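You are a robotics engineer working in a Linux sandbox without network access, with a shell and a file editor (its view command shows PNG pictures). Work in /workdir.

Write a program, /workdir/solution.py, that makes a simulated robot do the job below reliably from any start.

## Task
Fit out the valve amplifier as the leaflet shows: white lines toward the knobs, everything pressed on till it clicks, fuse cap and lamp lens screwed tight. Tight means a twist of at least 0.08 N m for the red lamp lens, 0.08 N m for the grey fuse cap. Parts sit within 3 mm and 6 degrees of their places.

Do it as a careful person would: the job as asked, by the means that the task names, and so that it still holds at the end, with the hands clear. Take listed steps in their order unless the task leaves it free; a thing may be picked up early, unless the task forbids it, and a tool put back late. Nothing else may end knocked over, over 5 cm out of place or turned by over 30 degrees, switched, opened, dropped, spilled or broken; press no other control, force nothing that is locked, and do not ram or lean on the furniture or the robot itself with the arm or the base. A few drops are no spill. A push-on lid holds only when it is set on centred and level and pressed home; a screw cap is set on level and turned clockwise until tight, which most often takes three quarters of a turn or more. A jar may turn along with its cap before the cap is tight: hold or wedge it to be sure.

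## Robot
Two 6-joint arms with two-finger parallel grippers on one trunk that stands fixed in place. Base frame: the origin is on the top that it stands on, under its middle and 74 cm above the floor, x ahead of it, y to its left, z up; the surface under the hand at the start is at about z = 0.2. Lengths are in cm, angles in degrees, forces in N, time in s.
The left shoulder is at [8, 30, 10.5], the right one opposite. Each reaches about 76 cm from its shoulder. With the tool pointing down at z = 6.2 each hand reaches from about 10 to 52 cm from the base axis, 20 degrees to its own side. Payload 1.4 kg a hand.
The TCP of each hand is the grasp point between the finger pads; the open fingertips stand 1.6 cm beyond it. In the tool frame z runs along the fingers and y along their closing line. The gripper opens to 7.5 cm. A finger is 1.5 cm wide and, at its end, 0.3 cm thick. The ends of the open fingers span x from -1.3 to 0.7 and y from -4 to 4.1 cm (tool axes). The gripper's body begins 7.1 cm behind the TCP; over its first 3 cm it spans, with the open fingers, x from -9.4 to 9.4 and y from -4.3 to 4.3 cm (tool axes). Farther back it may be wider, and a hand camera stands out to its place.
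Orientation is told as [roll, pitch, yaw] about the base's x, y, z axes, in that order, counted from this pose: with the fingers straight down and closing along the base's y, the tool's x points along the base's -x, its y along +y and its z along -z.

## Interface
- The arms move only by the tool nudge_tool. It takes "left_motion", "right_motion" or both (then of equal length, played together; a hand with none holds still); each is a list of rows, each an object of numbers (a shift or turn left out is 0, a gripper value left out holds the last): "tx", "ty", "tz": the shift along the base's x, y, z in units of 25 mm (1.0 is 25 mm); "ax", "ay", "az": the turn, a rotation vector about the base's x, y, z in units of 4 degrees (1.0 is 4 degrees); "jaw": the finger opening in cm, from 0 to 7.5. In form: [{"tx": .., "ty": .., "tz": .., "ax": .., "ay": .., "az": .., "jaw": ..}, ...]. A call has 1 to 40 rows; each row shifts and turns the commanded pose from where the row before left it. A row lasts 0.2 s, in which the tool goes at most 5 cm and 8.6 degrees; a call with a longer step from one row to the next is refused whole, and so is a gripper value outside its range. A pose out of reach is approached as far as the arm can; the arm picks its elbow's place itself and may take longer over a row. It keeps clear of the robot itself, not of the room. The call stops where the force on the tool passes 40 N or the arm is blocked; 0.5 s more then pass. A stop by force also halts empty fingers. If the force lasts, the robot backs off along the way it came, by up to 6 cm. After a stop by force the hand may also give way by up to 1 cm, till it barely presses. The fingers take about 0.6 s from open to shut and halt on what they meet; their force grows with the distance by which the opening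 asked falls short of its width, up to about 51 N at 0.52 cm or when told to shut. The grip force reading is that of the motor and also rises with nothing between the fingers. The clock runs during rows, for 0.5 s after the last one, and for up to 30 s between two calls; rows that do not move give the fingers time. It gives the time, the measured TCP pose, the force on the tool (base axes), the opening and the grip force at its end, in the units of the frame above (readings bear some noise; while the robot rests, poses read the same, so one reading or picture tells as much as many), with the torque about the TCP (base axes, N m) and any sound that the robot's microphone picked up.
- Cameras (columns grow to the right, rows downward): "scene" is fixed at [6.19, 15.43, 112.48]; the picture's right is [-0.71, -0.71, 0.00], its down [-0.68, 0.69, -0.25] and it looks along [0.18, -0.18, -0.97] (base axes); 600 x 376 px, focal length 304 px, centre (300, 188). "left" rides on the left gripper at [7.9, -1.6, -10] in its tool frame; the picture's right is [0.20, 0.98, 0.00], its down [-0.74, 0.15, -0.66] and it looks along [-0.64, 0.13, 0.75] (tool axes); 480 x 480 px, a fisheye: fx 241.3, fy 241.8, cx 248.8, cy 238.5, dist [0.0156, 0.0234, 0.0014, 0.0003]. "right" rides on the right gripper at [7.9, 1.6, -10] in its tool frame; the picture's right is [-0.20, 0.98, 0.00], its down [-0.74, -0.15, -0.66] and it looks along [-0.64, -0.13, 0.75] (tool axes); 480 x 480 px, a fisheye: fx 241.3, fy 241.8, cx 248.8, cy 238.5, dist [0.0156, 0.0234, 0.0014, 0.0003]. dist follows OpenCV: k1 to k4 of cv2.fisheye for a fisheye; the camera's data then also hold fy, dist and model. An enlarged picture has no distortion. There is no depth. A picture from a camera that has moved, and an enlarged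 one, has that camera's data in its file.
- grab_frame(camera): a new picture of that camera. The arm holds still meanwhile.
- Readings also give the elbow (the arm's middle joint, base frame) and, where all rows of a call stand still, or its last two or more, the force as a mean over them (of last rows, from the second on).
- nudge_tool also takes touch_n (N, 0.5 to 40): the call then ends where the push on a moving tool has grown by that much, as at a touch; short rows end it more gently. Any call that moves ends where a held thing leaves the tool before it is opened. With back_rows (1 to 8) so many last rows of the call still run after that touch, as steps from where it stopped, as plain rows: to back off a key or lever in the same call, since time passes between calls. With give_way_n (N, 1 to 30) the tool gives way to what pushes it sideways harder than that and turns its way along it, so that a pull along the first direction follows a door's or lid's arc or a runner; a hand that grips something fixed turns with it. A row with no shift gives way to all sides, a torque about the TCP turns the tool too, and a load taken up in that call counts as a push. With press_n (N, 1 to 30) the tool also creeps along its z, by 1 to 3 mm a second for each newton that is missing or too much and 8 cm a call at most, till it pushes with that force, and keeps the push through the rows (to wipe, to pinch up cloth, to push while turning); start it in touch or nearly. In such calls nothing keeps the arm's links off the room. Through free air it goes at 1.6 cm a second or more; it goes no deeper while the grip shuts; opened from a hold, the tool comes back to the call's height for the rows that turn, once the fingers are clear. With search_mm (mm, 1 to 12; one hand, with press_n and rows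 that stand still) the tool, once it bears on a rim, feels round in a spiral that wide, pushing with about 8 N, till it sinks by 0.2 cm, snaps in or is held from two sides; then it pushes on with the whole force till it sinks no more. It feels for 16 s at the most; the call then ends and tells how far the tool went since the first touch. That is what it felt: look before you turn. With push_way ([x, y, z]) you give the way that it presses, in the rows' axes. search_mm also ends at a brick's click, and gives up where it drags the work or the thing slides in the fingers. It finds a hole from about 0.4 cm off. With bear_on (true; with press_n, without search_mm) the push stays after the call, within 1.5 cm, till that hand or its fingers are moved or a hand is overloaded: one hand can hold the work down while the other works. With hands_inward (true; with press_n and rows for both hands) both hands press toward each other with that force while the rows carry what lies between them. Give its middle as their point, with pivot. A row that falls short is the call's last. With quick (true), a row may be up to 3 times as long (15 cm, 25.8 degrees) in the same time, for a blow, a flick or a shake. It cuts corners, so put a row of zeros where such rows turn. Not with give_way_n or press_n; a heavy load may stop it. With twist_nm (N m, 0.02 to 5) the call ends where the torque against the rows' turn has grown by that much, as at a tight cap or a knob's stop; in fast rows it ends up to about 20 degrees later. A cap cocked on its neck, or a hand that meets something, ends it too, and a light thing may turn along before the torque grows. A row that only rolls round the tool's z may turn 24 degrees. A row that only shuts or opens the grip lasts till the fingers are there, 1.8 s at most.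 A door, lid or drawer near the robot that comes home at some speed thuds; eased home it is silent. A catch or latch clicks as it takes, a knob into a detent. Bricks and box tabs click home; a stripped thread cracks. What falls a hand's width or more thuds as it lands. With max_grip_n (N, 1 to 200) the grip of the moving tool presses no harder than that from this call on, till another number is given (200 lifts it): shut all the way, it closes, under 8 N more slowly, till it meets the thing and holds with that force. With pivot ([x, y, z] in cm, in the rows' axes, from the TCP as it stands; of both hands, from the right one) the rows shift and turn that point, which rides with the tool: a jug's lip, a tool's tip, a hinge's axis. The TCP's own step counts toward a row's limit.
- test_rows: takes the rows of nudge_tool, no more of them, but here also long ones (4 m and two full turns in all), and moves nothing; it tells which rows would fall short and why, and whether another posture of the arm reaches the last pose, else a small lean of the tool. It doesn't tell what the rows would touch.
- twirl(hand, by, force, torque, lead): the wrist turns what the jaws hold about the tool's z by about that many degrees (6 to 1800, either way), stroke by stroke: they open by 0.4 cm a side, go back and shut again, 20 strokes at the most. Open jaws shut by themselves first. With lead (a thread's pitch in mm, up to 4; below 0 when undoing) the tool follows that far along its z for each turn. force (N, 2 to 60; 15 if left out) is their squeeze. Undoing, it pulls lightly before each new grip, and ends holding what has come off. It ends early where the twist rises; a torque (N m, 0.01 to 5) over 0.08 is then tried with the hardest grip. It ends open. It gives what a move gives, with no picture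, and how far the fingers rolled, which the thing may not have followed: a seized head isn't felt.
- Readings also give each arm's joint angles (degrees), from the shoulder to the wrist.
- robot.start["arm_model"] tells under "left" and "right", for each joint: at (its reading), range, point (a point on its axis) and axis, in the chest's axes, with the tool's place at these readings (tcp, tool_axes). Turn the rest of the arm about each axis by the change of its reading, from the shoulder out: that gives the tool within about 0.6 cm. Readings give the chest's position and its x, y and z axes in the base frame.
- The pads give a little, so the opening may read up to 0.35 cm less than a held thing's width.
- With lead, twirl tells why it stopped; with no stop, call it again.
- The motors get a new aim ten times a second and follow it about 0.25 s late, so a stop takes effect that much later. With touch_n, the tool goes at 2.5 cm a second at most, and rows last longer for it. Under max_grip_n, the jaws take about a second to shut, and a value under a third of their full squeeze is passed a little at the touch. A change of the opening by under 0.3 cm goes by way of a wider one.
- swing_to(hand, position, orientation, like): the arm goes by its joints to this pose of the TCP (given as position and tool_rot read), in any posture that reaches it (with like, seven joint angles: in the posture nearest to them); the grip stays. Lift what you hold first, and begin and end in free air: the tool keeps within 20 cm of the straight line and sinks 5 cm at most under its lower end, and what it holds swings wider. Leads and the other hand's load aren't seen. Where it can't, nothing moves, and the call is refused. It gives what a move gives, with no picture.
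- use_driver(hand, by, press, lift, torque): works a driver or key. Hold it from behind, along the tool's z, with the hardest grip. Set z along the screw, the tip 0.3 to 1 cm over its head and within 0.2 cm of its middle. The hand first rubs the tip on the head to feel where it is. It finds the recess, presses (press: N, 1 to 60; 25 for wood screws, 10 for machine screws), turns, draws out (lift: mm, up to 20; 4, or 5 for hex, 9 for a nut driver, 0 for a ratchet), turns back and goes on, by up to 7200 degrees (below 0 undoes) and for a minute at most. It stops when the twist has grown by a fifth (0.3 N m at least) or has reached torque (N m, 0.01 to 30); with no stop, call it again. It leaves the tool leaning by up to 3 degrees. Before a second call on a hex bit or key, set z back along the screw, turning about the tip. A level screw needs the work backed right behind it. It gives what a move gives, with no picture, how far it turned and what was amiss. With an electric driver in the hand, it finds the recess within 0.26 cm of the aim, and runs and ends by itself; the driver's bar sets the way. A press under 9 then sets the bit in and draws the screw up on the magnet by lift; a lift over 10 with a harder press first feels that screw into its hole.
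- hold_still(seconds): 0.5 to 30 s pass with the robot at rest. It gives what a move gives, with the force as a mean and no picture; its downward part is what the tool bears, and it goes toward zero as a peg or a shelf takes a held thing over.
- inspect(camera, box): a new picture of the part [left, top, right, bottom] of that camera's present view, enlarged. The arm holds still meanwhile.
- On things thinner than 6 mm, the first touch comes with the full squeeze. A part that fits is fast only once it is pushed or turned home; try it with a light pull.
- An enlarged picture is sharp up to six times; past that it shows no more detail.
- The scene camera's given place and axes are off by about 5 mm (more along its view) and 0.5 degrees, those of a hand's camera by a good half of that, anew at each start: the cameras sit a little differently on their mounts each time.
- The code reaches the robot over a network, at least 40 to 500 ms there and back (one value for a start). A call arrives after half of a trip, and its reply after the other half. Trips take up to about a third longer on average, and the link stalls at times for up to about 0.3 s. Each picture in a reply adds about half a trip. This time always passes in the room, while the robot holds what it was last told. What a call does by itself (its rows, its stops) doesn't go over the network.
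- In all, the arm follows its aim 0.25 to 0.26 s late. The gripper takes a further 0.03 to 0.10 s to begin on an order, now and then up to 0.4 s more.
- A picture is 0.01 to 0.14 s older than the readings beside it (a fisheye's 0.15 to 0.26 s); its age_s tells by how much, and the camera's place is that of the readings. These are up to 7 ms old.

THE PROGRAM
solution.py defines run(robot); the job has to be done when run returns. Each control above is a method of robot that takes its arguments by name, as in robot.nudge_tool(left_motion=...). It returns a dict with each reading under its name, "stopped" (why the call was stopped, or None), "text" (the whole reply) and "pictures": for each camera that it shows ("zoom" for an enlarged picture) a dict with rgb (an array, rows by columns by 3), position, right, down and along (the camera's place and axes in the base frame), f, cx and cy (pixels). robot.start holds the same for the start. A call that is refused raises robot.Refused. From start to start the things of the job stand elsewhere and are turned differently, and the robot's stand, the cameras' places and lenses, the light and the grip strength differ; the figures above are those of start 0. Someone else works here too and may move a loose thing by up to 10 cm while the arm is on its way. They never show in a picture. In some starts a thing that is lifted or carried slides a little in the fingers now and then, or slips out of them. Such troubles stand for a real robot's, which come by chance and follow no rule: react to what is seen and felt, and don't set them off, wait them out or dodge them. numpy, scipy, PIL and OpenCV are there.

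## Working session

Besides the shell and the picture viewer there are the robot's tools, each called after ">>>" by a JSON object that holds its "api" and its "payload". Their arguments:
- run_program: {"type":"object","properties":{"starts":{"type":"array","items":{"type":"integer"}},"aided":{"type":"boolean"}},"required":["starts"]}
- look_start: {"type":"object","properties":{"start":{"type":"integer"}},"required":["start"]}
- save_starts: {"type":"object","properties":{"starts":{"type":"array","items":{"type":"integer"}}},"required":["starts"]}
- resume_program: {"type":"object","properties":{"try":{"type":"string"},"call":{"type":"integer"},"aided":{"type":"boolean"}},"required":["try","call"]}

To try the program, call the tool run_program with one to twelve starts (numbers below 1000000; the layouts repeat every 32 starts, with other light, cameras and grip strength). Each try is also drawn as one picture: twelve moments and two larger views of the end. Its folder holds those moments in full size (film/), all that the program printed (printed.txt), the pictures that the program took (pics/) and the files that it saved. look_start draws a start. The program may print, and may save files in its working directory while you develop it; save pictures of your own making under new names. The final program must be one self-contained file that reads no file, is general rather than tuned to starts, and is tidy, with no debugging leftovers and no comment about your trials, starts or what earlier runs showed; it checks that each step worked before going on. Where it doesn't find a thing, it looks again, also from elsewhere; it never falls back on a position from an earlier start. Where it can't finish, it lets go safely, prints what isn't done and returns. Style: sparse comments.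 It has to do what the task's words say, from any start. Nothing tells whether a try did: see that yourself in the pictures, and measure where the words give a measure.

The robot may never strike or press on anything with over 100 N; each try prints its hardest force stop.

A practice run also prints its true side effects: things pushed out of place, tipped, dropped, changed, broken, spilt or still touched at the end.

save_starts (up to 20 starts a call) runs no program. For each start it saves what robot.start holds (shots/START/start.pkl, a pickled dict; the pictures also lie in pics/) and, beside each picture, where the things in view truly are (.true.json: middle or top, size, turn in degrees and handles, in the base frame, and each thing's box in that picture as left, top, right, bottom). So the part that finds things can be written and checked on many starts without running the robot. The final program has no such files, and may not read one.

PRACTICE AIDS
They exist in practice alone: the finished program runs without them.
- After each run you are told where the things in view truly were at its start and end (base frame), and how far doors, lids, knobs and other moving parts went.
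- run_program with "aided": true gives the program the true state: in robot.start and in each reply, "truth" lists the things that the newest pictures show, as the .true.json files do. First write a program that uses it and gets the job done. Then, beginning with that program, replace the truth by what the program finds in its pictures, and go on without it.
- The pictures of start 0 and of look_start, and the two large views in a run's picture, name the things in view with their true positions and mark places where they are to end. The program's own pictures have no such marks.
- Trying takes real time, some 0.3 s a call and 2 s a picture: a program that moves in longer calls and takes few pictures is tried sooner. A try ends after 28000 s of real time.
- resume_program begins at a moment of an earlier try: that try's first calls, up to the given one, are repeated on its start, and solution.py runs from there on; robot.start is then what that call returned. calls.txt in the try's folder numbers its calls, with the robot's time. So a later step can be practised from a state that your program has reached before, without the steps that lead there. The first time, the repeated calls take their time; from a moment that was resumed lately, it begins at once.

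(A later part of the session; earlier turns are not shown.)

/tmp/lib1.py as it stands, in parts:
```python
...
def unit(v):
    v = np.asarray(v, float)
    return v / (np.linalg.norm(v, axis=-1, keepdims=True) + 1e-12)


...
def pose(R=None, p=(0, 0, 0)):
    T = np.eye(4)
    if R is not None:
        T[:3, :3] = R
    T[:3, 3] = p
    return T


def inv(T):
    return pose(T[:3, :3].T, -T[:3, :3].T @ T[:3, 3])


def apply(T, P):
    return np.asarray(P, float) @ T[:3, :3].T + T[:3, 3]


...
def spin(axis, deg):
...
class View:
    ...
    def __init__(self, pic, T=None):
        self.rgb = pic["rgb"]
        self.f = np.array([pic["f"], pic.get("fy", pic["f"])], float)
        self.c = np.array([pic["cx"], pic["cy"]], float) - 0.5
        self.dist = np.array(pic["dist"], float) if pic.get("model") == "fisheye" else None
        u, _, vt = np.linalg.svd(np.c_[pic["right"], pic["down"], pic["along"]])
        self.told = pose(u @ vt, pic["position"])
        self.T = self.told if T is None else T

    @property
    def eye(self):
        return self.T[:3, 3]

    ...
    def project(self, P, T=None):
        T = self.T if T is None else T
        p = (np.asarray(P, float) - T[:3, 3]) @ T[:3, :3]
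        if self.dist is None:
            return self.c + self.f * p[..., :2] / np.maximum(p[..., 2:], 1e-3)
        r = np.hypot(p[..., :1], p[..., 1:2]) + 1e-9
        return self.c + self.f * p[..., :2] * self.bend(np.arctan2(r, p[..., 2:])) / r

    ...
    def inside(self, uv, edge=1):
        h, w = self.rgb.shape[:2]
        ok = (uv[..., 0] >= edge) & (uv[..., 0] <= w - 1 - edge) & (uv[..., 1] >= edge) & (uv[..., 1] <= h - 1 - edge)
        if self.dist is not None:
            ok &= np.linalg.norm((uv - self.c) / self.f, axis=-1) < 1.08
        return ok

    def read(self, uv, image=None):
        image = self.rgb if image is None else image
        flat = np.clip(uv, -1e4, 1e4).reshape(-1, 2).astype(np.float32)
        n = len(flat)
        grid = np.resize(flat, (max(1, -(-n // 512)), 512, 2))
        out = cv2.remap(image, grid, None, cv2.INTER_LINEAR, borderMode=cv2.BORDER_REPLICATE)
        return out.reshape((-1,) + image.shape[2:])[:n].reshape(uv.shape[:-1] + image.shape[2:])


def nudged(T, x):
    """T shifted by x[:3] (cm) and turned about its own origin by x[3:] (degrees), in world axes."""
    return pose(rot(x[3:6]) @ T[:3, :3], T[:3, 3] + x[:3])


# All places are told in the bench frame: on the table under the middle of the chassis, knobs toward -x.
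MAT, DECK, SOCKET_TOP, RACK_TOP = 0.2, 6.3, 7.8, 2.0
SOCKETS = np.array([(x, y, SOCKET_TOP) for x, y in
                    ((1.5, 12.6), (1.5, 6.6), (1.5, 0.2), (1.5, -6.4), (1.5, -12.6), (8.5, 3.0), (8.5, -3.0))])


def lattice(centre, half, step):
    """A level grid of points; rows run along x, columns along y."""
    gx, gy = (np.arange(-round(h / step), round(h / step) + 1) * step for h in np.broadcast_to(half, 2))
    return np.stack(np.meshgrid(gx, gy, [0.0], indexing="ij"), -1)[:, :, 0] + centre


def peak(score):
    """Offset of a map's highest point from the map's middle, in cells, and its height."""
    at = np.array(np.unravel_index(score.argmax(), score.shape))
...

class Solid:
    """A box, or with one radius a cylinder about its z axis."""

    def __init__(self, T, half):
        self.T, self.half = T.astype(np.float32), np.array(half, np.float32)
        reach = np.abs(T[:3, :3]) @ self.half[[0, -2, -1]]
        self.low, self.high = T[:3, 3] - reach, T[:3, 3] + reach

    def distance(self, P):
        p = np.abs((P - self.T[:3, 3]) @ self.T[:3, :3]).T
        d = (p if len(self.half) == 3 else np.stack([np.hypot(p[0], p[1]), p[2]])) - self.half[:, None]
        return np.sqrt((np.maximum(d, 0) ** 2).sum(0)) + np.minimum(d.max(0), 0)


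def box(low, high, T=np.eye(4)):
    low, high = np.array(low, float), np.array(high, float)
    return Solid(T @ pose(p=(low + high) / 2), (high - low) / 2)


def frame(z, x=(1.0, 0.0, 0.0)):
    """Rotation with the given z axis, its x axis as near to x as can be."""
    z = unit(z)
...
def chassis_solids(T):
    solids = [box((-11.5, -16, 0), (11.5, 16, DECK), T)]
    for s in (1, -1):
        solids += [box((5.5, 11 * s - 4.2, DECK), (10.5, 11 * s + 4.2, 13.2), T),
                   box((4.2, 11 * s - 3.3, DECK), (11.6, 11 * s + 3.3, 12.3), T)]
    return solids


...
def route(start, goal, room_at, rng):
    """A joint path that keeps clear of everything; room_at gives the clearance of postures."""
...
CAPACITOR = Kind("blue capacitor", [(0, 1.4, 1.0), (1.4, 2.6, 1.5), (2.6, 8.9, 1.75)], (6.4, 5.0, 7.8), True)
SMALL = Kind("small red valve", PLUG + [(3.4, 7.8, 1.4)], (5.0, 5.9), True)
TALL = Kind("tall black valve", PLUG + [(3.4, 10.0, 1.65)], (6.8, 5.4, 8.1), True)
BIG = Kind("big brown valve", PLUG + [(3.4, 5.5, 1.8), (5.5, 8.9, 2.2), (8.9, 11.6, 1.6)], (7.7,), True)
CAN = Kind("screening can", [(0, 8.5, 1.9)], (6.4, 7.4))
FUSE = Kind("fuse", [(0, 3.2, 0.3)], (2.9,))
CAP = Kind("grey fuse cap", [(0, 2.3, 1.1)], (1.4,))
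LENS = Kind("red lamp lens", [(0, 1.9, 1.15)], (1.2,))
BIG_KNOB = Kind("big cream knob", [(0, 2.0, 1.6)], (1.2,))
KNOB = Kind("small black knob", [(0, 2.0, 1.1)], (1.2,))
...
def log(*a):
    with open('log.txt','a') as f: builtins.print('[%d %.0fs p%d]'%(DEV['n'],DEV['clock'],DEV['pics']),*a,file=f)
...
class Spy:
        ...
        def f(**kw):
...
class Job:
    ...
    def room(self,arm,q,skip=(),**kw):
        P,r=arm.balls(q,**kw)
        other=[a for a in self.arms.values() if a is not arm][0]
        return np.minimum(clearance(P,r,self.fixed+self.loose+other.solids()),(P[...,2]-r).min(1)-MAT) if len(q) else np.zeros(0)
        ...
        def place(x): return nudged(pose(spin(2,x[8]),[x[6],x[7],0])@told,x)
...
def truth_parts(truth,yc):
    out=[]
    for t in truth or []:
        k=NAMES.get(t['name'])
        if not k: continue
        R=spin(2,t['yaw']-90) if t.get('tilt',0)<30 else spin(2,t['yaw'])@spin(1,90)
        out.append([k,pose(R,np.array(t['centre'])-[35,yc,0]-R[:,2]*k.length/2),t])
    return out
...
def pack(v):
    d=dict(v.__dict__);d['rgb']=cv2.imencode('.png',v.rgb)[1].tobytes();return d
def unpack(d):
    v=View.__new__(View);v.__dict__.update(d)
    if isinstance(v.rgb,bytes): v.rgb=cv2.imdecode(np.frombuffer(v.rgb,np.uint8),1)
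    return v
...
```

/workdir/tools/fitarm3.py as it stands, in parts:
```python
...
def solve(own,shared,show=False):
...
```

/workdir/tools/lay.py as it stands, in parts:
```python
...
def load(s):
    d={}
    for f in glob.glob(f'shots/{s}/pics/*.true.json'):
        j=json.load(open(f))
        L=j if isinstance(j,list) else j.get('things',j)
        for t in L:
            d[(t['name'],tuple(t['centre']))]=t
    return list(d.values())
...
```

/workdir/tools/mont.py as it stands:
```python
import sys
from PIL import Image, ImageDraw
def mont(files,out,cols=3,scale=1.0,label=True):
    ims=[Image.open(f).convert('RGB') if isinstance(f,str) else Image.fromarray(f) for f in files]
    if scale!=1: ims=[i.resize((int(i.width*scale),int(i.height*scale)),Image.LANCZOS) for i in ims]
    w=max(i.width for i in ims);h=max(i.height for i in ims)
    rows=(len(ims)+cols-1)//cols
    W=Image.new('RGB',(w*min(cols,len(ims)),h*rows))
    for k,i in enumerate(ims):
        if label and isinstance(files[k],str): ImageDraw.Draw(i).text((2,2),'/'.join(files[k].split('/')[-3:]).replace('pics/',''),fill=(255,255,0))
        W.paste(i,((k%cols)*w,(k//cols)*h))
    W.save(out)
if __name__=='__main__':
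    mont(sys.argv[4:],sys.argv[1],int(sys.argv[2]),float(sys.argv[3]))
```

View /tmp/c17.png

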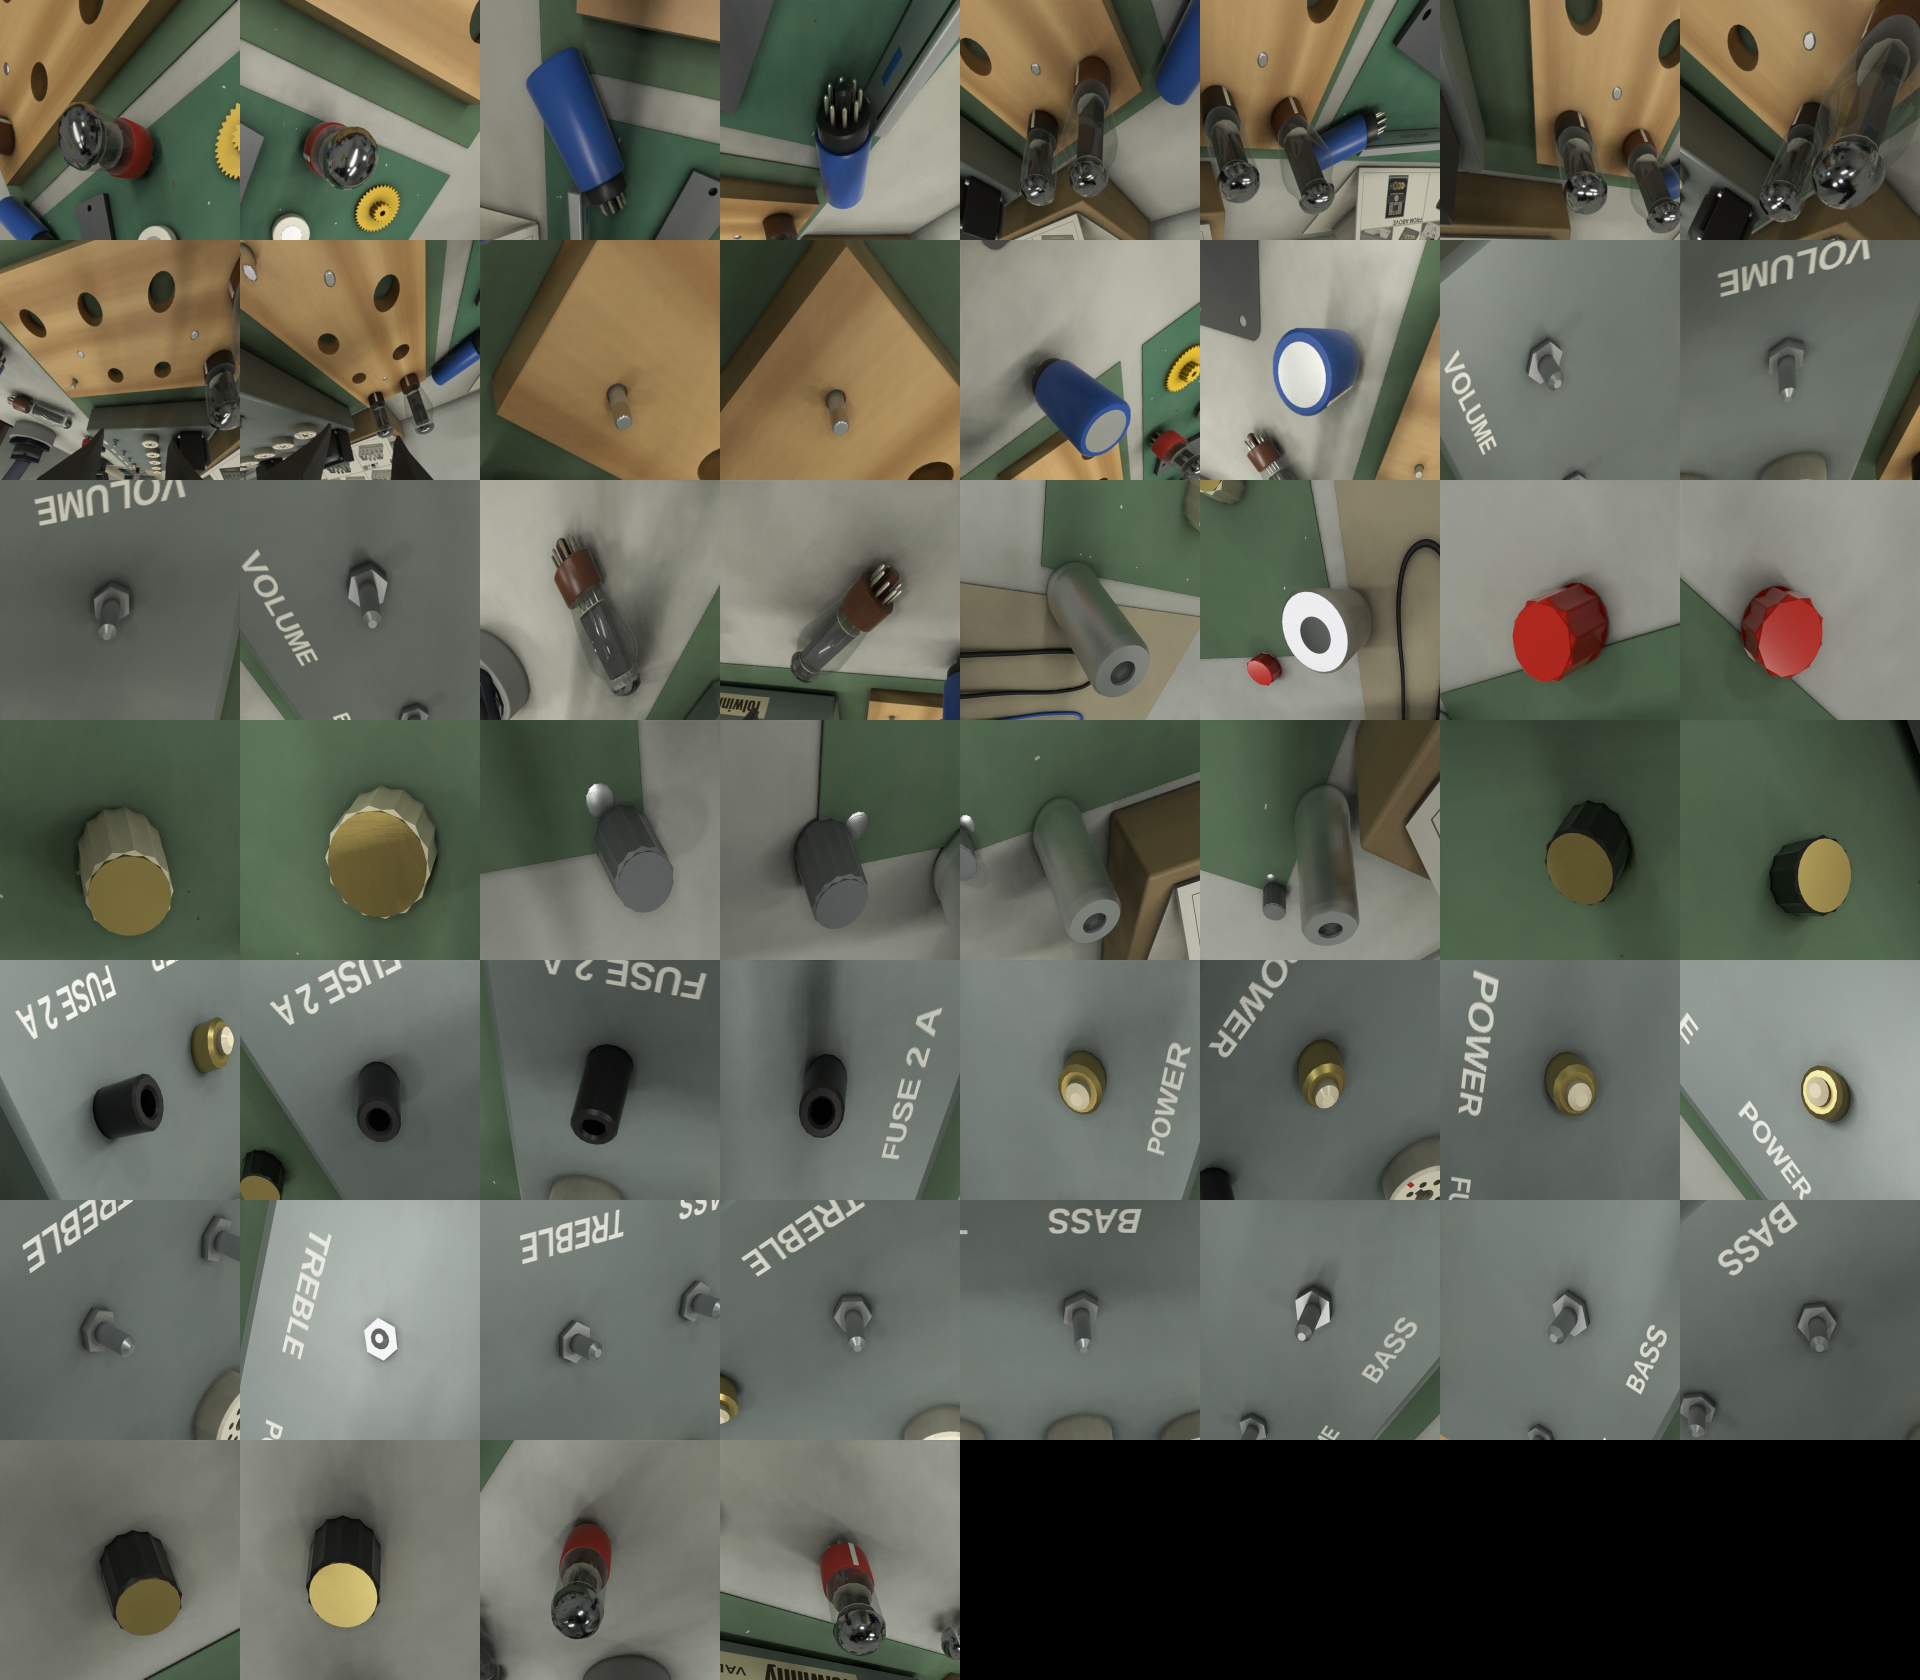

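```bash
cd /workdir; cat > /tmp/v1.py <<'E'
import sys;sys.path[:0]=['/tmp','tools']
from lib1 import *
from mont import mont
L=[]
for s in (17,1,20):
    D=pickle.load(open(f'runs/015_start{s}/data.pkl','rb'))
    for i,c in enumerate(D['close']):
        if 'valve' in c[0]: print(s,i,c[0],c[2].get('tilt'),end=' | ')
        if 'valve' in c[0] and (c[2].get('tilt',0)>30 or s==20): L.append(unpack(c[4]).rgb)
mont(L[:16],'/tmp/a.png',4)
E
python3 /tmp/v1.py
```

```text
17 0 small red valve 0 | 17 1 small red valve 0 | 17 4 big brown valve 0 | 17 5 big brown valve 0 | 17 6 tall black valve 0 | 17 7 tall black valve 0 | 17 18 big brown valve 84 | 17 19 big brown valve 84 | 17 50 small red valve 0 | 17 51 small red valve 0 | 1 2 big brown valve 84 | 1 3 big brown valve 84 | 1 4 small red valve 63 | 1 5 small red valve 63 | 1 6 tall black valve 90 | 1 7 tall black valve 90 | 1 10 big brown valve 0 | 1 11 big brown valve 0 | 1 28 small red valve 0 | 1 29 small red valve 0 | 20 2 big brown valve 84 | 20 3 big brown valve 84 | 20 4 big brown valve 0 | 20 5 big brown valve 0 | 20 8 tall black valve 14 | 20 9 tall black valve 14 | 20 10 small red valve 0 | 20 11 small red valve 0 | 20 12 small red valve 0 | 20 13 small red valve 0 | 
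```

View /tmp/a.png

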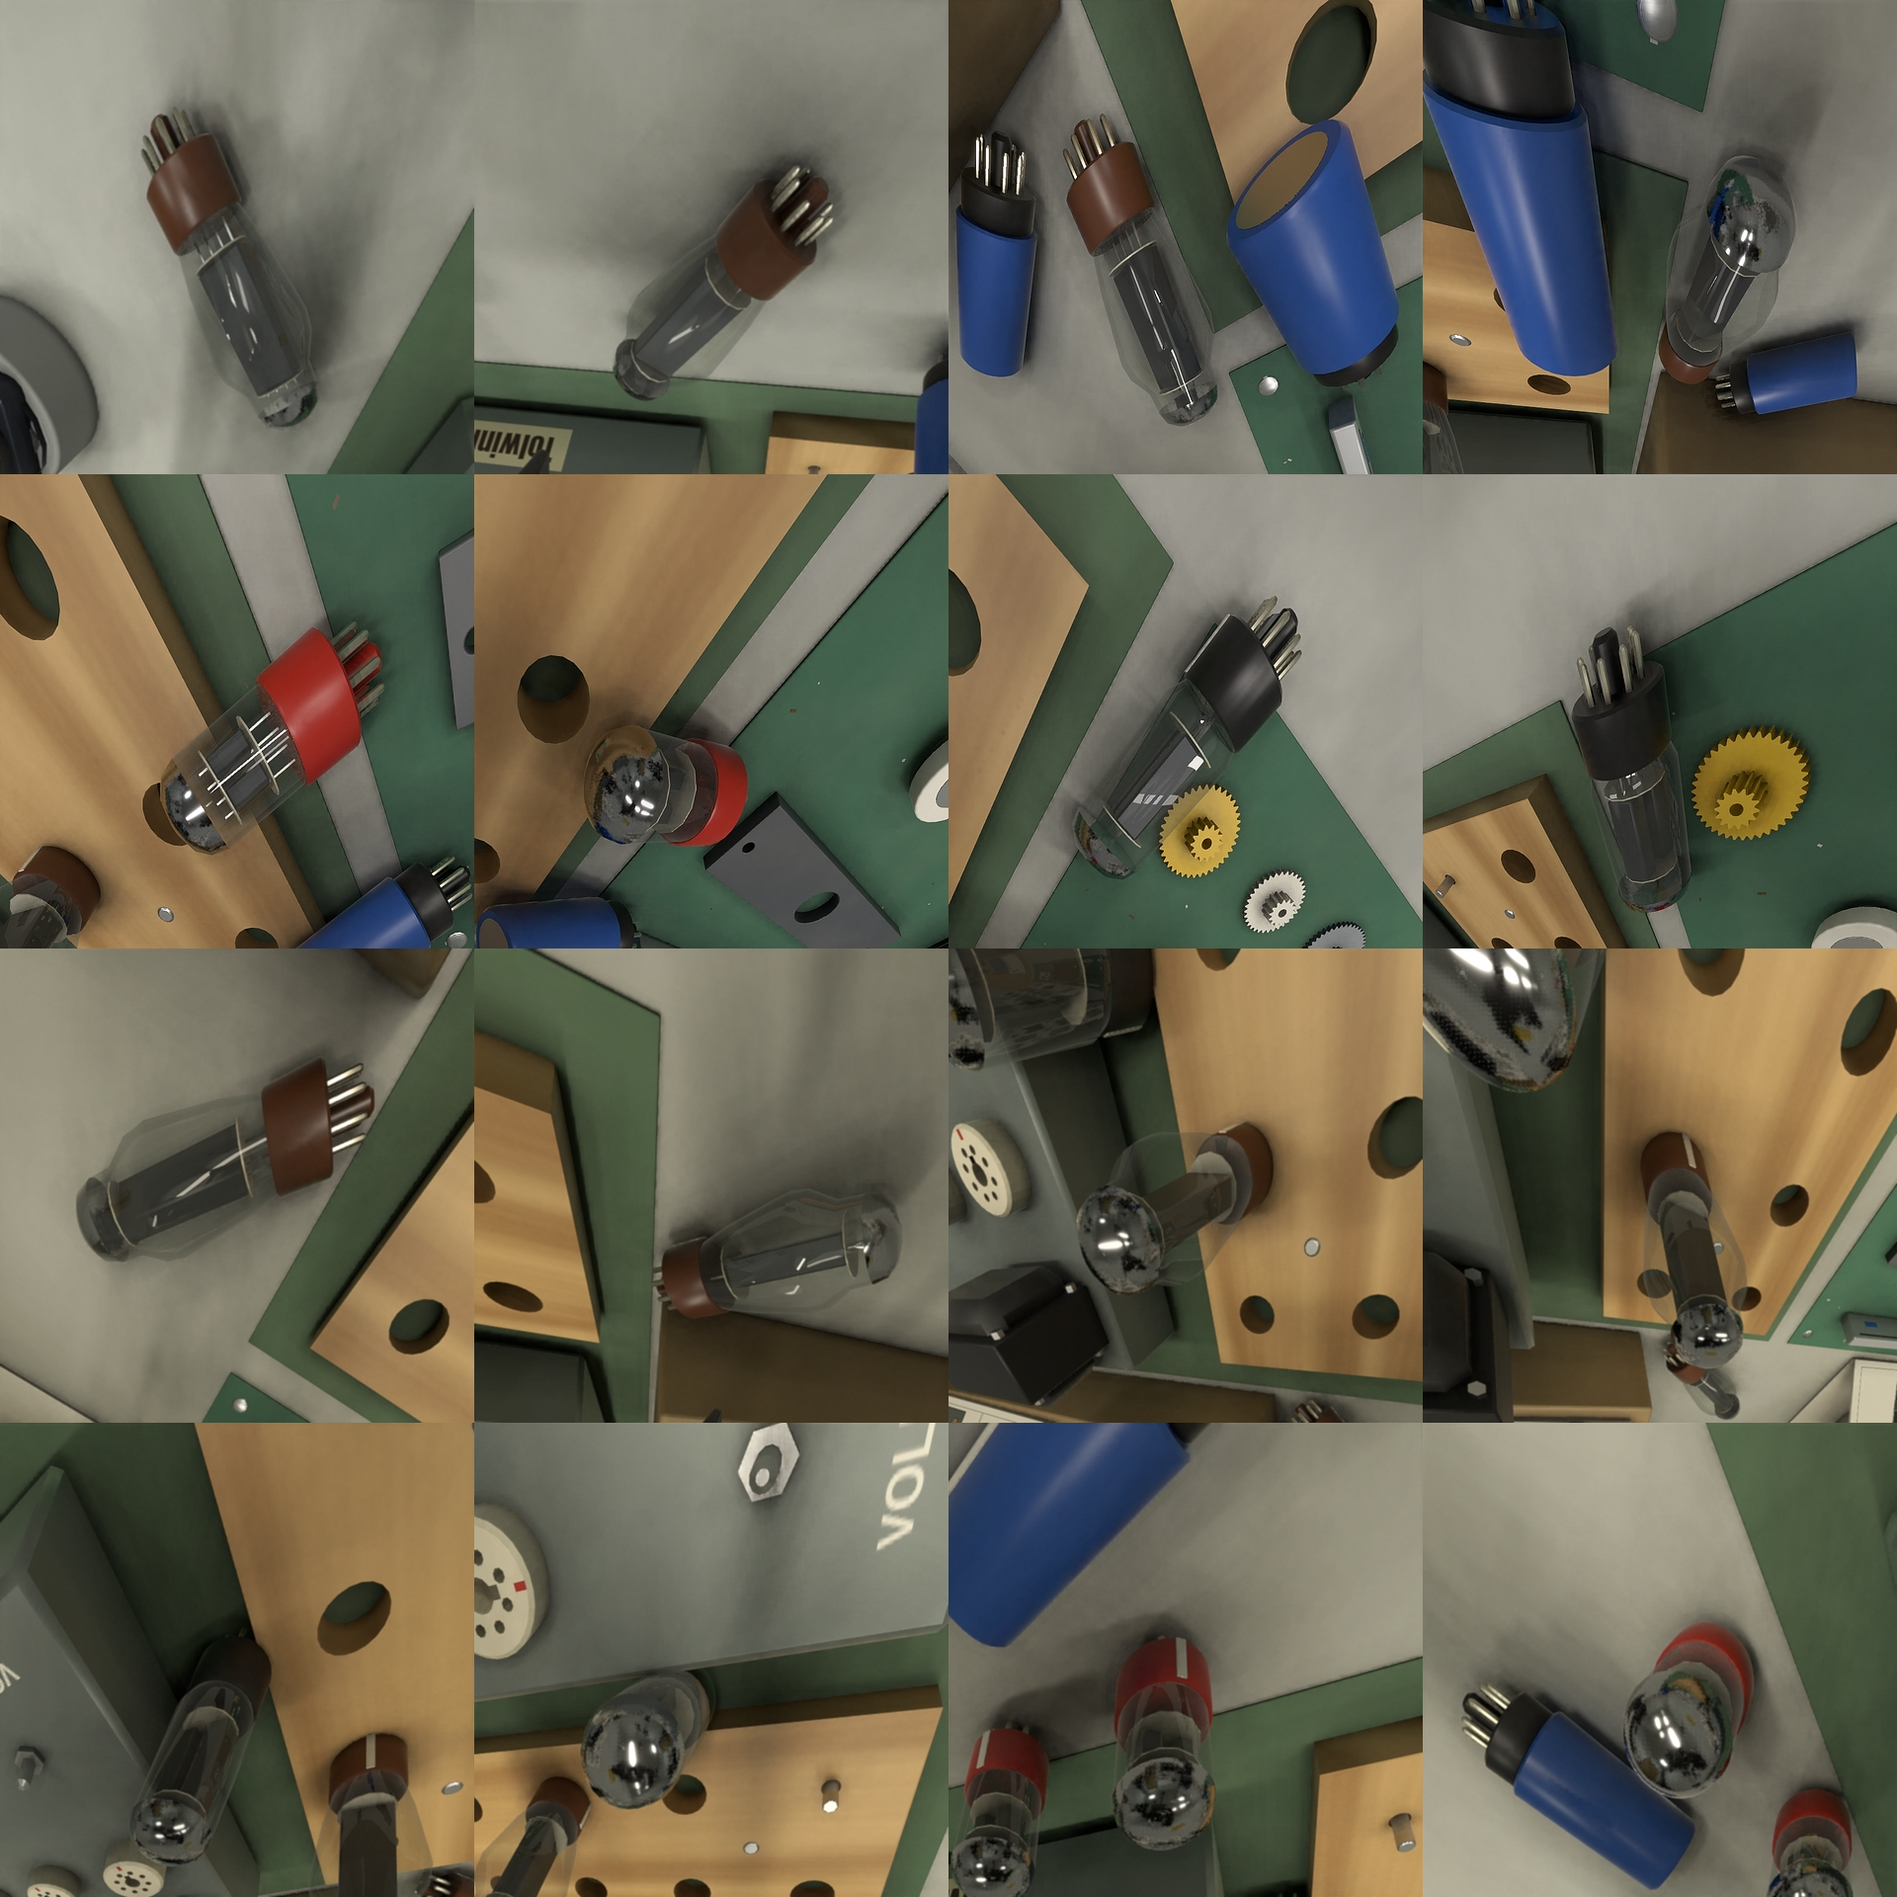

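```bash
cd /workdir; python3 - <<'E'
s=open('src/cam.py').read()
s=s.replace("""        self.T = self.told if T is None else T

""","""        self.T = self.told if T is None else T
        self.blurs, self.screens = {}, []

""")
s=s.replace("""        return out.reshape((-1,) + image.shape[2:])[:n].reshape(uv.shape[:-1] + image.shape[2:])
""","""        return out.reshape((-1,) + image.shape[2:])[:n].reshape(uv.shape[:-1] + image.shape[2:])

    def scale(self, place):
        \"\"\"Pixels to a centimetre at a place.\"\"\"
        return self.f[0] / np.linalg.norm(place - self.eye, axis=-1)

    def tones(self, blur):
        \"\"\"The logarithm of the picture, blurred by about so many pixels.\"\"\"
        level = int(np.clip(round(2 * math.log2(max(blur, 0.7))), -1, 6))
        if level not in self.blurs:
            self.blurs[level] = np.log(cv2.GaussianBlur(self.rgb.astype(np.float32), (0, 0), 2 ** (level / 2)) + 12)
        return self.blurs[level]

    def sees(self, P):
        \"\"\"Which points lie in the picture with none of the known solids before them.\"\"\"
        flat = P.reshape(-1, 3)
        ok = self.inside(self.project(flat), 3)
        for solid in self.screens:
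            if ok.any():
                ok[ok] = ~solid.hides(flat[ok], self.eye)
        return ok.reshape(P.shape[:-1])
""")
open('src/cam.py','w').write(s)
s=open('src/room.py').read()
s=s.replace("""

class Solid:""","""

def behind(p, d, low, high, radius):
    \"\"\"Whether the stretches from p to p + d (3, ...) pass through a cylinder about the z axis.\"\"\"
    dz = np.where(np.abs(d[2]) < 1e-6, 1e-6, d[2])
    a, b = (low - p[2]) / dz, (high - p[2]) / dz
    first, last = np.maximum(np.minimum(a, b), 0), np.minimum(np.maximum(a, b), 1)
    t = np.clip(-(p[0] * d[0] + p[1] * d[1]) / (d[0] ** 2 + d[1] ** 2 + 1e-9), first, last)
    return (first < last) & ((p[0] + t * d[0]) ** 2 + (p[1] + t * d[1]) ** 2 < radius ** 2)


class Solid:""",1)
s=s.replace("""+ np.minimum(d.max(0), 0)
""","""+ np.minimum(d.max(0), 0)

    def hides(self, P, eye):
        p = ((P - self.T[:3, 3]) @ self.T[:3, :3]).T
        d = ((eye - self.T[:3, 3]) @ self.T[:3, :3])[:, None] - p
        if len(self.half) == 2:
            return behind(p, d, -self.half[1], self.half[1], self.half[0])
        a, b = ((side * self.half[:, None] - p) / (d + 1e-9) for side in (-1, 1))
        return np.maximum(np.minimum(a, b).max(0), 0) < np.minimum(np.maximum(a, b).min(0), 1)
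""",1)
open('src/room.py','w').write(s)
s=open('exp/e7.py').read()
s=s.replace("d=dict(v.__dict__);d['rgb']","d=dict(v.__dict__);d['blurs']={};d['screens']=[(x.T,x.half) for x in v.screens];d['rgb']").replace("v.__dict__.update(d)\n","v.__dict__.update(d);v.blurs={};v.screens=[Solid(*x) for x in d.get('screens',[])]\n")
open('exp/e7.py','w').write(s)
E
cat > src/shape.py <<'E'


class Shape:
    """A round thing as a camera sees it; s runs along its axis.

    rings are (s, radius, weight), flanks (weight, s, radius, s, radius, ...), opaque stretches (s, s, radius)."""

    def __init__(self, rings, flanks, opaque):
        self.rings, self.flanks, self.opaque = rings, flanks, opaque
        self.tables = {}

    def table(self, spacing):
        if spacing not in self.tables:
            rows = []
            for s, r, weight in self.rings:
                count = max(6, round(2 * math.pi * r / spacing))
                rows += [(s, r, 2 * math.pi * (k + 0.5) / count, 0, 0, weight) for k in range(count)]
            for weight, *line in self.flanks:
                s, r = np.array(line, float).reshape(-1, 2).T
                run = np.r_[0, np.cumsum(np.hypot(np.diff(s), np.diff(r)))]
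                count = max(1, round(run[-1] / spacing))
                for at in (np.arange(count) + 0.5) / count * run[-1]:
                    slope = (np.diff(r) / np.diff(s))[np.searchsorted(run, at) - 1]
                    rows += [(np.interp(at, run, s), np.interp(at, run, r), 0, slope, side, weight) for side in (1, -1)]
            self.tables[spacing] = np.array(rows, np.float32).T
        return self.tables[spacing]

    def hidden(self, p, d):
        return np.any([behind(p, d, a + 0.03, b - 0.03, r - 0.04) for a, b, r in self.opaque], 0)

    def outline(self, foot, axis, eye, spacing):
        """For N poses: points on the visible edges, the directions across these edges, and weights."""
        s, r, angle, slope, side, weight = self.table(spacing)
        R, out, high = facing(foot, axis, eye)
        graze = (r + slope * (high - s)) / out
        cos = np.where(side == 0, np.cos(angle), np.clip(graze, -1, 1))
        sin = np.where(side == 0, np.sin(angle), side * np.sqrt(1 - cos * cos))
        p = np.stack([r * cos, r * sin, s + 0 * cos])
        d = np.stack([out - p[0], -p[1], high - p[2]])
        across = np.stack([cos, sin, np.where(side == 0, -(cos * d[0] + sin * d[1]) / (d[2] + 1e-6), -slope)], -1)
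        weight = weight * ((side == 0) | (np.abs(graze) < 1)) * ~self.hidden(p, d)
        return foot[:, None] + np.moveaxis(p, 0, -1) @ R, unit(across) @ R, weight


def facing(foot, axis, eye):
    """Axes (as rows) of round things with x toward the eye, and the eye's distance from and along each axis."""
    high = ((eye - foot) * axis).sum(-1, keepdims=True)
    x = eye - foot - high * axis + 1e-6
    out = np.linalg.norm(x, axis=-1, keepdims=True)
    return np.stack([x / out, np.cross(axis, x / out), axis], 1), out, high


def edge_profiles(view, P, across, step, reach):
    """How much of an edge lies at each of 2 * reach + 1 steps across the outline, from 0 to 1."""
    uv = view.project(P)
    ahead = view.project(P + across * step) - uv
    aside = view.project(P + np.cross(across, unit(view.eye - P)) * step) - uv
    pixels = step * view.scale(P.mean(0))
    grid = (uv[:, None, None] + ahead[:, None, None] * np.arange(-reach - 1, reach + 2)[:, None, None]
            + aside[:, None, None] * np.array([-1, 0, 1])[:, None] * max(1.5, 2 / pixels))
    tone = np.exp(view.read(grid, view.tones(0.7 * pixels))).mean(2)
    rise = np.linalg.norm((tone[:, 2:] - tone[:, :-2]) / tone.mean(1, keepdims=True), axis=-1) / min(1.0, pixels)
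    return rise


def align(shape, views, T, known, reaches, rng, spacing=0.2):
    """Moves a shape's pose onto the edges in the views. known(T) gives what else is known, as weighted misfits.

    Returns the pose, the share of the outline that lies on edges, and the information that the views gave."""
    span, share, info = 10, 0.0, np.zeros((6, 6))
    for reach in reaches:
        J, rises, weights, sharpness = [], [], [], []
        for view in views:
            P, across, weight = (a[0] for a in shape.outline(T[None, :3, 3], T[None, :3, 2], view.eye, spacing))
            ok = (weight > 0) & view.sees(P)
            if ok.sum() > 5:
                P, across = P[ok], across[ok]
                step = max(reach / span, 0.4 / view.scale(P.mean(0)))
                rises.append(edge_profiles(view, P, across, step, span))
                J.append(np.c_[across, np.radians(np.cross(P - T[:3, 3], across))] / step)
                weights.append(weight[ok])
        if not J:
            return T, 0.0, info
        J, rise, weight = np.concatenate(J), np.concatenate(rises), np.concatenate(weights)
        before, mid, after = rise[:, :-2], rise[:, 1:-1], rise[:, 2:]
        crest = (mid >= before) & (mid > after)
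        at = np.arange(1 - span, span) + crest * 0.5 * (before - after) / (before - 2 * mid + after - 1e-9)
        strength = crest * mid / (mid + 0.06 + 0.5 * mid.max(1, keepdims=True))
        miss = known(T)
        K = np.stack([known(nudged(T, d)) - miss for d in np.eye(6) * 0.01], 1) / 0.01
        hold = np.diag(np.repeat([1 / reach, 0.08 / reach], 3) ** 2)
        spread = np.linalg.inv(K.T @ K + hold * 3)
        x = -spread @ K.T @ miss
        if reach > 0.15:
            grid = np.arange(-span, span + 0.1, 0.5)
            gain = (strength[:, :, None] * np.exp(-0.5 * ((at[:, :, None] - grid) / 1.2) ** 2)).max(1)
            gain[:, [0, -1]] = 0
            for _ in range(5):
                tries = x + rng.normal(size=(250, 6)) @ np.linalg.cholesky(spread).T
                tries[0] = x
                cell = np.clip(np.rint((tries @ J.T + span) * 2), 0, len(grid) - 1).astype(int)
                score = gain[np.arange(len(J)), cell] @ weight - 0.25 * ((tries @ K.T + miss) ** 2).sum(1)
                best = tries[np.argsort(-score)[:20]]
                x, spread = best[:5].mean(0), 0.25 * spread + 0.75 * np.cov(best.T)
        for width in (1.5, 1.5, 1.2, 1.0, 1.0):
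            pull = strength * np.exp(-0.5 * ((at - (J @ x)[:, None]) / width) ** 2)
            aim, trust = at[np.arange(len(J)), pull.argmax(1)], pull.max(1) * weight
            info = 0.5 * (J.T * trust) @ J
            x = np.linalg.solve(info + K.T @ K + hold, 0.5 * (J.T * trust) @ aim - K.T @ miss)
        T, share = nudged(T, x), trust.sum() / weight.sum() / 0.55
    return T, share, info
E
cat > exp/shapes0.py <<'E'

def dome(s,r,top): return [v for a in np.radians([0,12,25,40,55,70]) for v in (s+(top-s)*math.sin(a),r*math.cos(a))]
BASE_R=[(1.4,1.5,1),(3.4,1.5,1)];BASE_F=[(1.5,1.5,1.5,3.3,1.5)];BASE_O=[(1.4,3.4,1.5)]
SH={CAPACITOR:Shape([(1.4,1.5,1),(2.7,1.75,1),(8.8,1.75,.7),(8.9,1.35,1)],[(1,1.5,1.5,2.6,1.5),(1,2.8,1.75,8.7,1.75)],[(1.4,2.6,1.5),(2.7,8.8,1.75),(8,8.9,1.6)]),
SMALL:Shape(BASE_R+[(6.6,1.4,.5)],BASE_F+[(.5,3.6,1.4,6.6,1.4),(1,*dome(6.6,1.4,7.8))],BASE_O+[(6.6,7.2,1.3),(4.4,5.9,1.1)]),
TALL:Shape(BASE_R+[(8.8,1.6,.5)],BASE_F+[(.5,4,1.65,8.6,1.65),(1,*dome(8.8,1.6,10))],BASE_O+[(8.8,9.4,1.5),(4.4,8.1,1.1)]),
BIG:Shape(BASE_R+[(10.4,1.5,.5)],BASE_F+[(.4,3.6,1.45,7.3,2.2,8.2,2.2,9.6,1.5),(1,*dome(10.4,1.5,11.6))],BASE_O+[(10.4,11,1.4),(4.4,9.6,1.1)]),
CAN:Shape([(0,1.9,1),(8.1,1.9,.5),(8.5,1.6,1),(8.5,.8,1)],[(1,0,1.9,8.1,1.9)],[(0,8.1,1.9),(8,8.5,1.6)]),
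FUSE:Shape([(3.2,.27,1),(0,.27,1)],[(1,0,.3,3.2,.3)],[(0,3.2,.3)]),
CAP:Shape([(0,1.07,1),(2.3,1.0,1)],[(1,0,1.07,2.2,1.07)],[(0,2.2,1.07)]),
LENS:Shape([(0,1.12,1),(1.9,1.05,1)],[(1,0,1.12,1.8,1.12)],[(0,1.8,1.12)]),
BIG_KNOB:Shape([(0,1.56,1),(2,1.42,1)],[(1,0,1.56,1.9,1.56)],[(0,1.9,1.56)]),
KNOB:Shape([(0,1.07,1),(2,.97,1)],[(1,0,1.07,1.9,1.07)],[(0,1.9,1.07)])}
def draw(v,sh,T,size=None,spacing=.2):
    im=cv2.resize(v.rgb,None,fx=2,fy=2,interpolation=cv2.INTER_CUBIC)
    P,N,w=(a[0] for a in sh.outline(T[None,:3,3],T[None,:3,2],v.eye,spacing));P=P[(w>0)&v.sees(P)]
    for p in v.project(P): cv2.circle(im,tuple(np.rint((p*2+.5)*16).astype(int).tolist()),32,(255,0,255),-1,cv2.LINE_AA,4)
    return cv2.resize(im,(size,size*im.shape[0]//im.shape[1]),interpolation=cv2.INTER_AREA) if size else im
E
cat > mk.sh <<'E'
cat src/kin.py src/cam.py src/bench.py src/room.py src/shape.py src/arm.py src/route.py src/parts.py exp/shapes0.py exp/dev.py exp/e6.py exp/e7.py > /tmp/lib1.py; cat /tmp/lib1.py $1 > solution.py; python3 -c "import ast;ast.parse(open('solution.py').read())"
E
sh mk.sh exp/r8.py
cat > tools/fitclose.py <<'E'
import sys;sys.path[:0]=['/tmp','tools']
from lib1 import *
from mont import mont
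rng=np.random.default_rng(0);OUT=[]
for s in (17,1,20):
    D=pickle.load(open(f'runs/015_start{s}/data.pkl','rb'));ims=[]
    for k,T0,t in truth_parts(D['truth'],D['yc']):
        V=[unpack(c[4]) for c in D['close'] if c[2]==t]
        for v in V: v.screens=[box((-12.7,20,0),(12.7,32.4,1.95))]+chassis_solids(np.eye(4))[:1]
        if not V: continue
        c=apply(T0,(0,0,k.length/2));tilt=t.get('tilt',0);t0=time.time()
        known=lambda T:np.r_[(apply(T,(0,0,k.length/2))-c)/.15,(T[:2,2]/np.radians(1+tilt) if tilt<8 else (T[2,2]-math.cos(math.radians(tilt)))/.02)]
        best=None
        for az in ([0] if tilt<8 else range(0,360,20)):
            R=spin(2,az)@spin(1,tilt) if tilt>=8 else T0[:3,:3]
            o=align(SH[k],V,pose(R,c-R[:,2]*k.length/2),known,(.8,.3) if tilt>=8 else (.3,),rng)
            if best is None or o[1]>best[1]: best=o
        T,sc,info=align(SH[k],V,best[0],known,(.2,.1,.05),rng)
        print(s,k.name,tilt,'%.2f'%sc,apply(T,(0,0,k.length/2))-c,'%.1f'%np.degrees(np.arccos(T[2,2])),'%.2fs'%(time.time()-t0))
        ims+=[draw(v,SH[k],T,320) for v in V];OUT.append((k.name,T,[pack(v) for v in V],t))
    mont(ims,f'/tmp/c{s}.png',6)
pickle.dump(OUT,open('/tmp/fits.pkl','wb'))
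E
python3 tools/fitclose.py
```

```text
17 fuse 0 0.30 [ 0.27  0.1  -0.22] 0.2 0.03s
17 blue capacitor 90 0.24 [0.46 0.07 0.12] 90.3 0.44s
17 blue capacitor 0 0.31 [ 0.06 -0.03  0.24] 0.4 0.04s
17 small red valve 0 0.36 [ 0.2   0.18 -0.13] 0.9 0.03s
17 small red valve 0 0.26 [ 0.17 -0.07  0.29] 0.7 0.03s
17 screening can 0 0.19 [ 0.16 -0.15 -0.03] 1.4 0.05s
17 screening can 3 0.27 [ 0.   -0.18  0.06] 1.3 0.05s
17 big brown valve 0 0.31 [ 0.21 -0.08 -0.12] 0.6 0.04s
17 big brown valve 84 0.41 [0.27 0.13 0.07] 84.5 0.43s
17 tall black valve 0 0.34 [0.13 0.19 0.01] 0.6 0.03s
17 grey fuse cap 0 0.26 [-0.04  0.19 -0.02] 0.3 0.02s
17 red lamp lens 5 0.19 [0.31 0.02 0.03] 3.3 0.03s
17 big cream knob 0 0.20 [ 0.37 -0.1  -0.  ] 0.2 0.03s
17 small black knob 0 0.17 [ 0.33 -0.07 -0.19] 0.4 0.03s
17 small black knob 0 0.28 [ 0.17  0.2  -0.02] 0.6 0.03s
1 blue capacitor 66 0.29 [0.6  0.36 0.04] 66.6 0.40s
1 blue capacitor 90 0.43 [-0.16 -0.31  0.15] 89.9 0.44s
1 small red valve 63 0.37 [ 0.36  0.24 -0.  ] 62.0 0.39s
1 small red valve 0 0.34 [ 0.28 -0.04 -0.12] 0.7 0.03s
1 screening can 0 0.27 [-0.1   0.09 -0.04] 1.0 0.04s
1 screening can 0 0.29 [ 0.26  0.02 -0.12] 0.7 0.04s
1 big brown valve 84 0.39 [-0.03  0.3  -0.04] 84.0 0.39s
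1 big brown valve 0 0.33 [ 0.08  0.07 -0.11] 0.2 0.03s
1 tall black valve 90 0.40 [-0.03  0.07 -0.17] 89.8 0.40s
1 grey fuse cap 0 0.23 [ 0.33 -0.05 -0.02] 0.2 0.03s
1 red lamp lens 0 0.27 [ 0.28 -0.06  0.05] 0.2 0.03s
1 big cream knob 0 0.20 [ 0.16 -0.23 -0.13] 0.5 0.03s
1 small black knob 0 0.25 [ 0.04 -0.28  0.22] 1.4 0.02s
1 small black knob 0 0.27 [0.2  0.09 0.15] 0.3 0.03s
1 fuse 0 0.37 [-0.05  0.22 -0.16] 0.2 0.02s
20 fuse 0 0.32 [ 0.17 -0.11  0.11] 0.2 0.02s
20 blue capacitor 0 0.30 [0.16 0.07 0.2 ] 0.1 0.03s
20 blue capacitor 90 0.33 [0.56 0.07 0.07] 90.3 0.34s
20 small red valve 0 0.26 [ 0.07  0.   -0.16] 0.7 0.03s
20 small red valve 0 0.33 [0.12 0.04 0.3 ] 0.7 0.04s
20 screening can 0 0.28 [-0.13 -0.11  0.03] 1.0 0.09s
20 screening can 0 0.23 [ 0.07  0.02 -0.15] 1.2 0.04s
20 big brown valve 84 0.26 [0.02 0.38 0.07] 84.0 0.44s
20 big brown valve 0 0.33 [ 0.19 -0.05 -0.25] 1.1 0.03s
20 tall black valve 14 0.29 [0.49 0.   0.19] 14.8 0.34s
20 grey fuse cap 0 0.24 [ 0.25 -0.01 -0.2 ] 0.4 0.02s
20 big cream knob 0 0.23 [ 0.27 -0.06  0.06] 0.1 0.03s
20 small black knob 0 0.25 [ 0.15 -0.04  0.  ] 0.1 0.02s
20 small black knob 0 0.30 [-0.    0.09  0.01] 0.3 0.02s
20 red lamp lens 0 0.29 [0.03 0.11 0.04] 0.2 0.02s
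```

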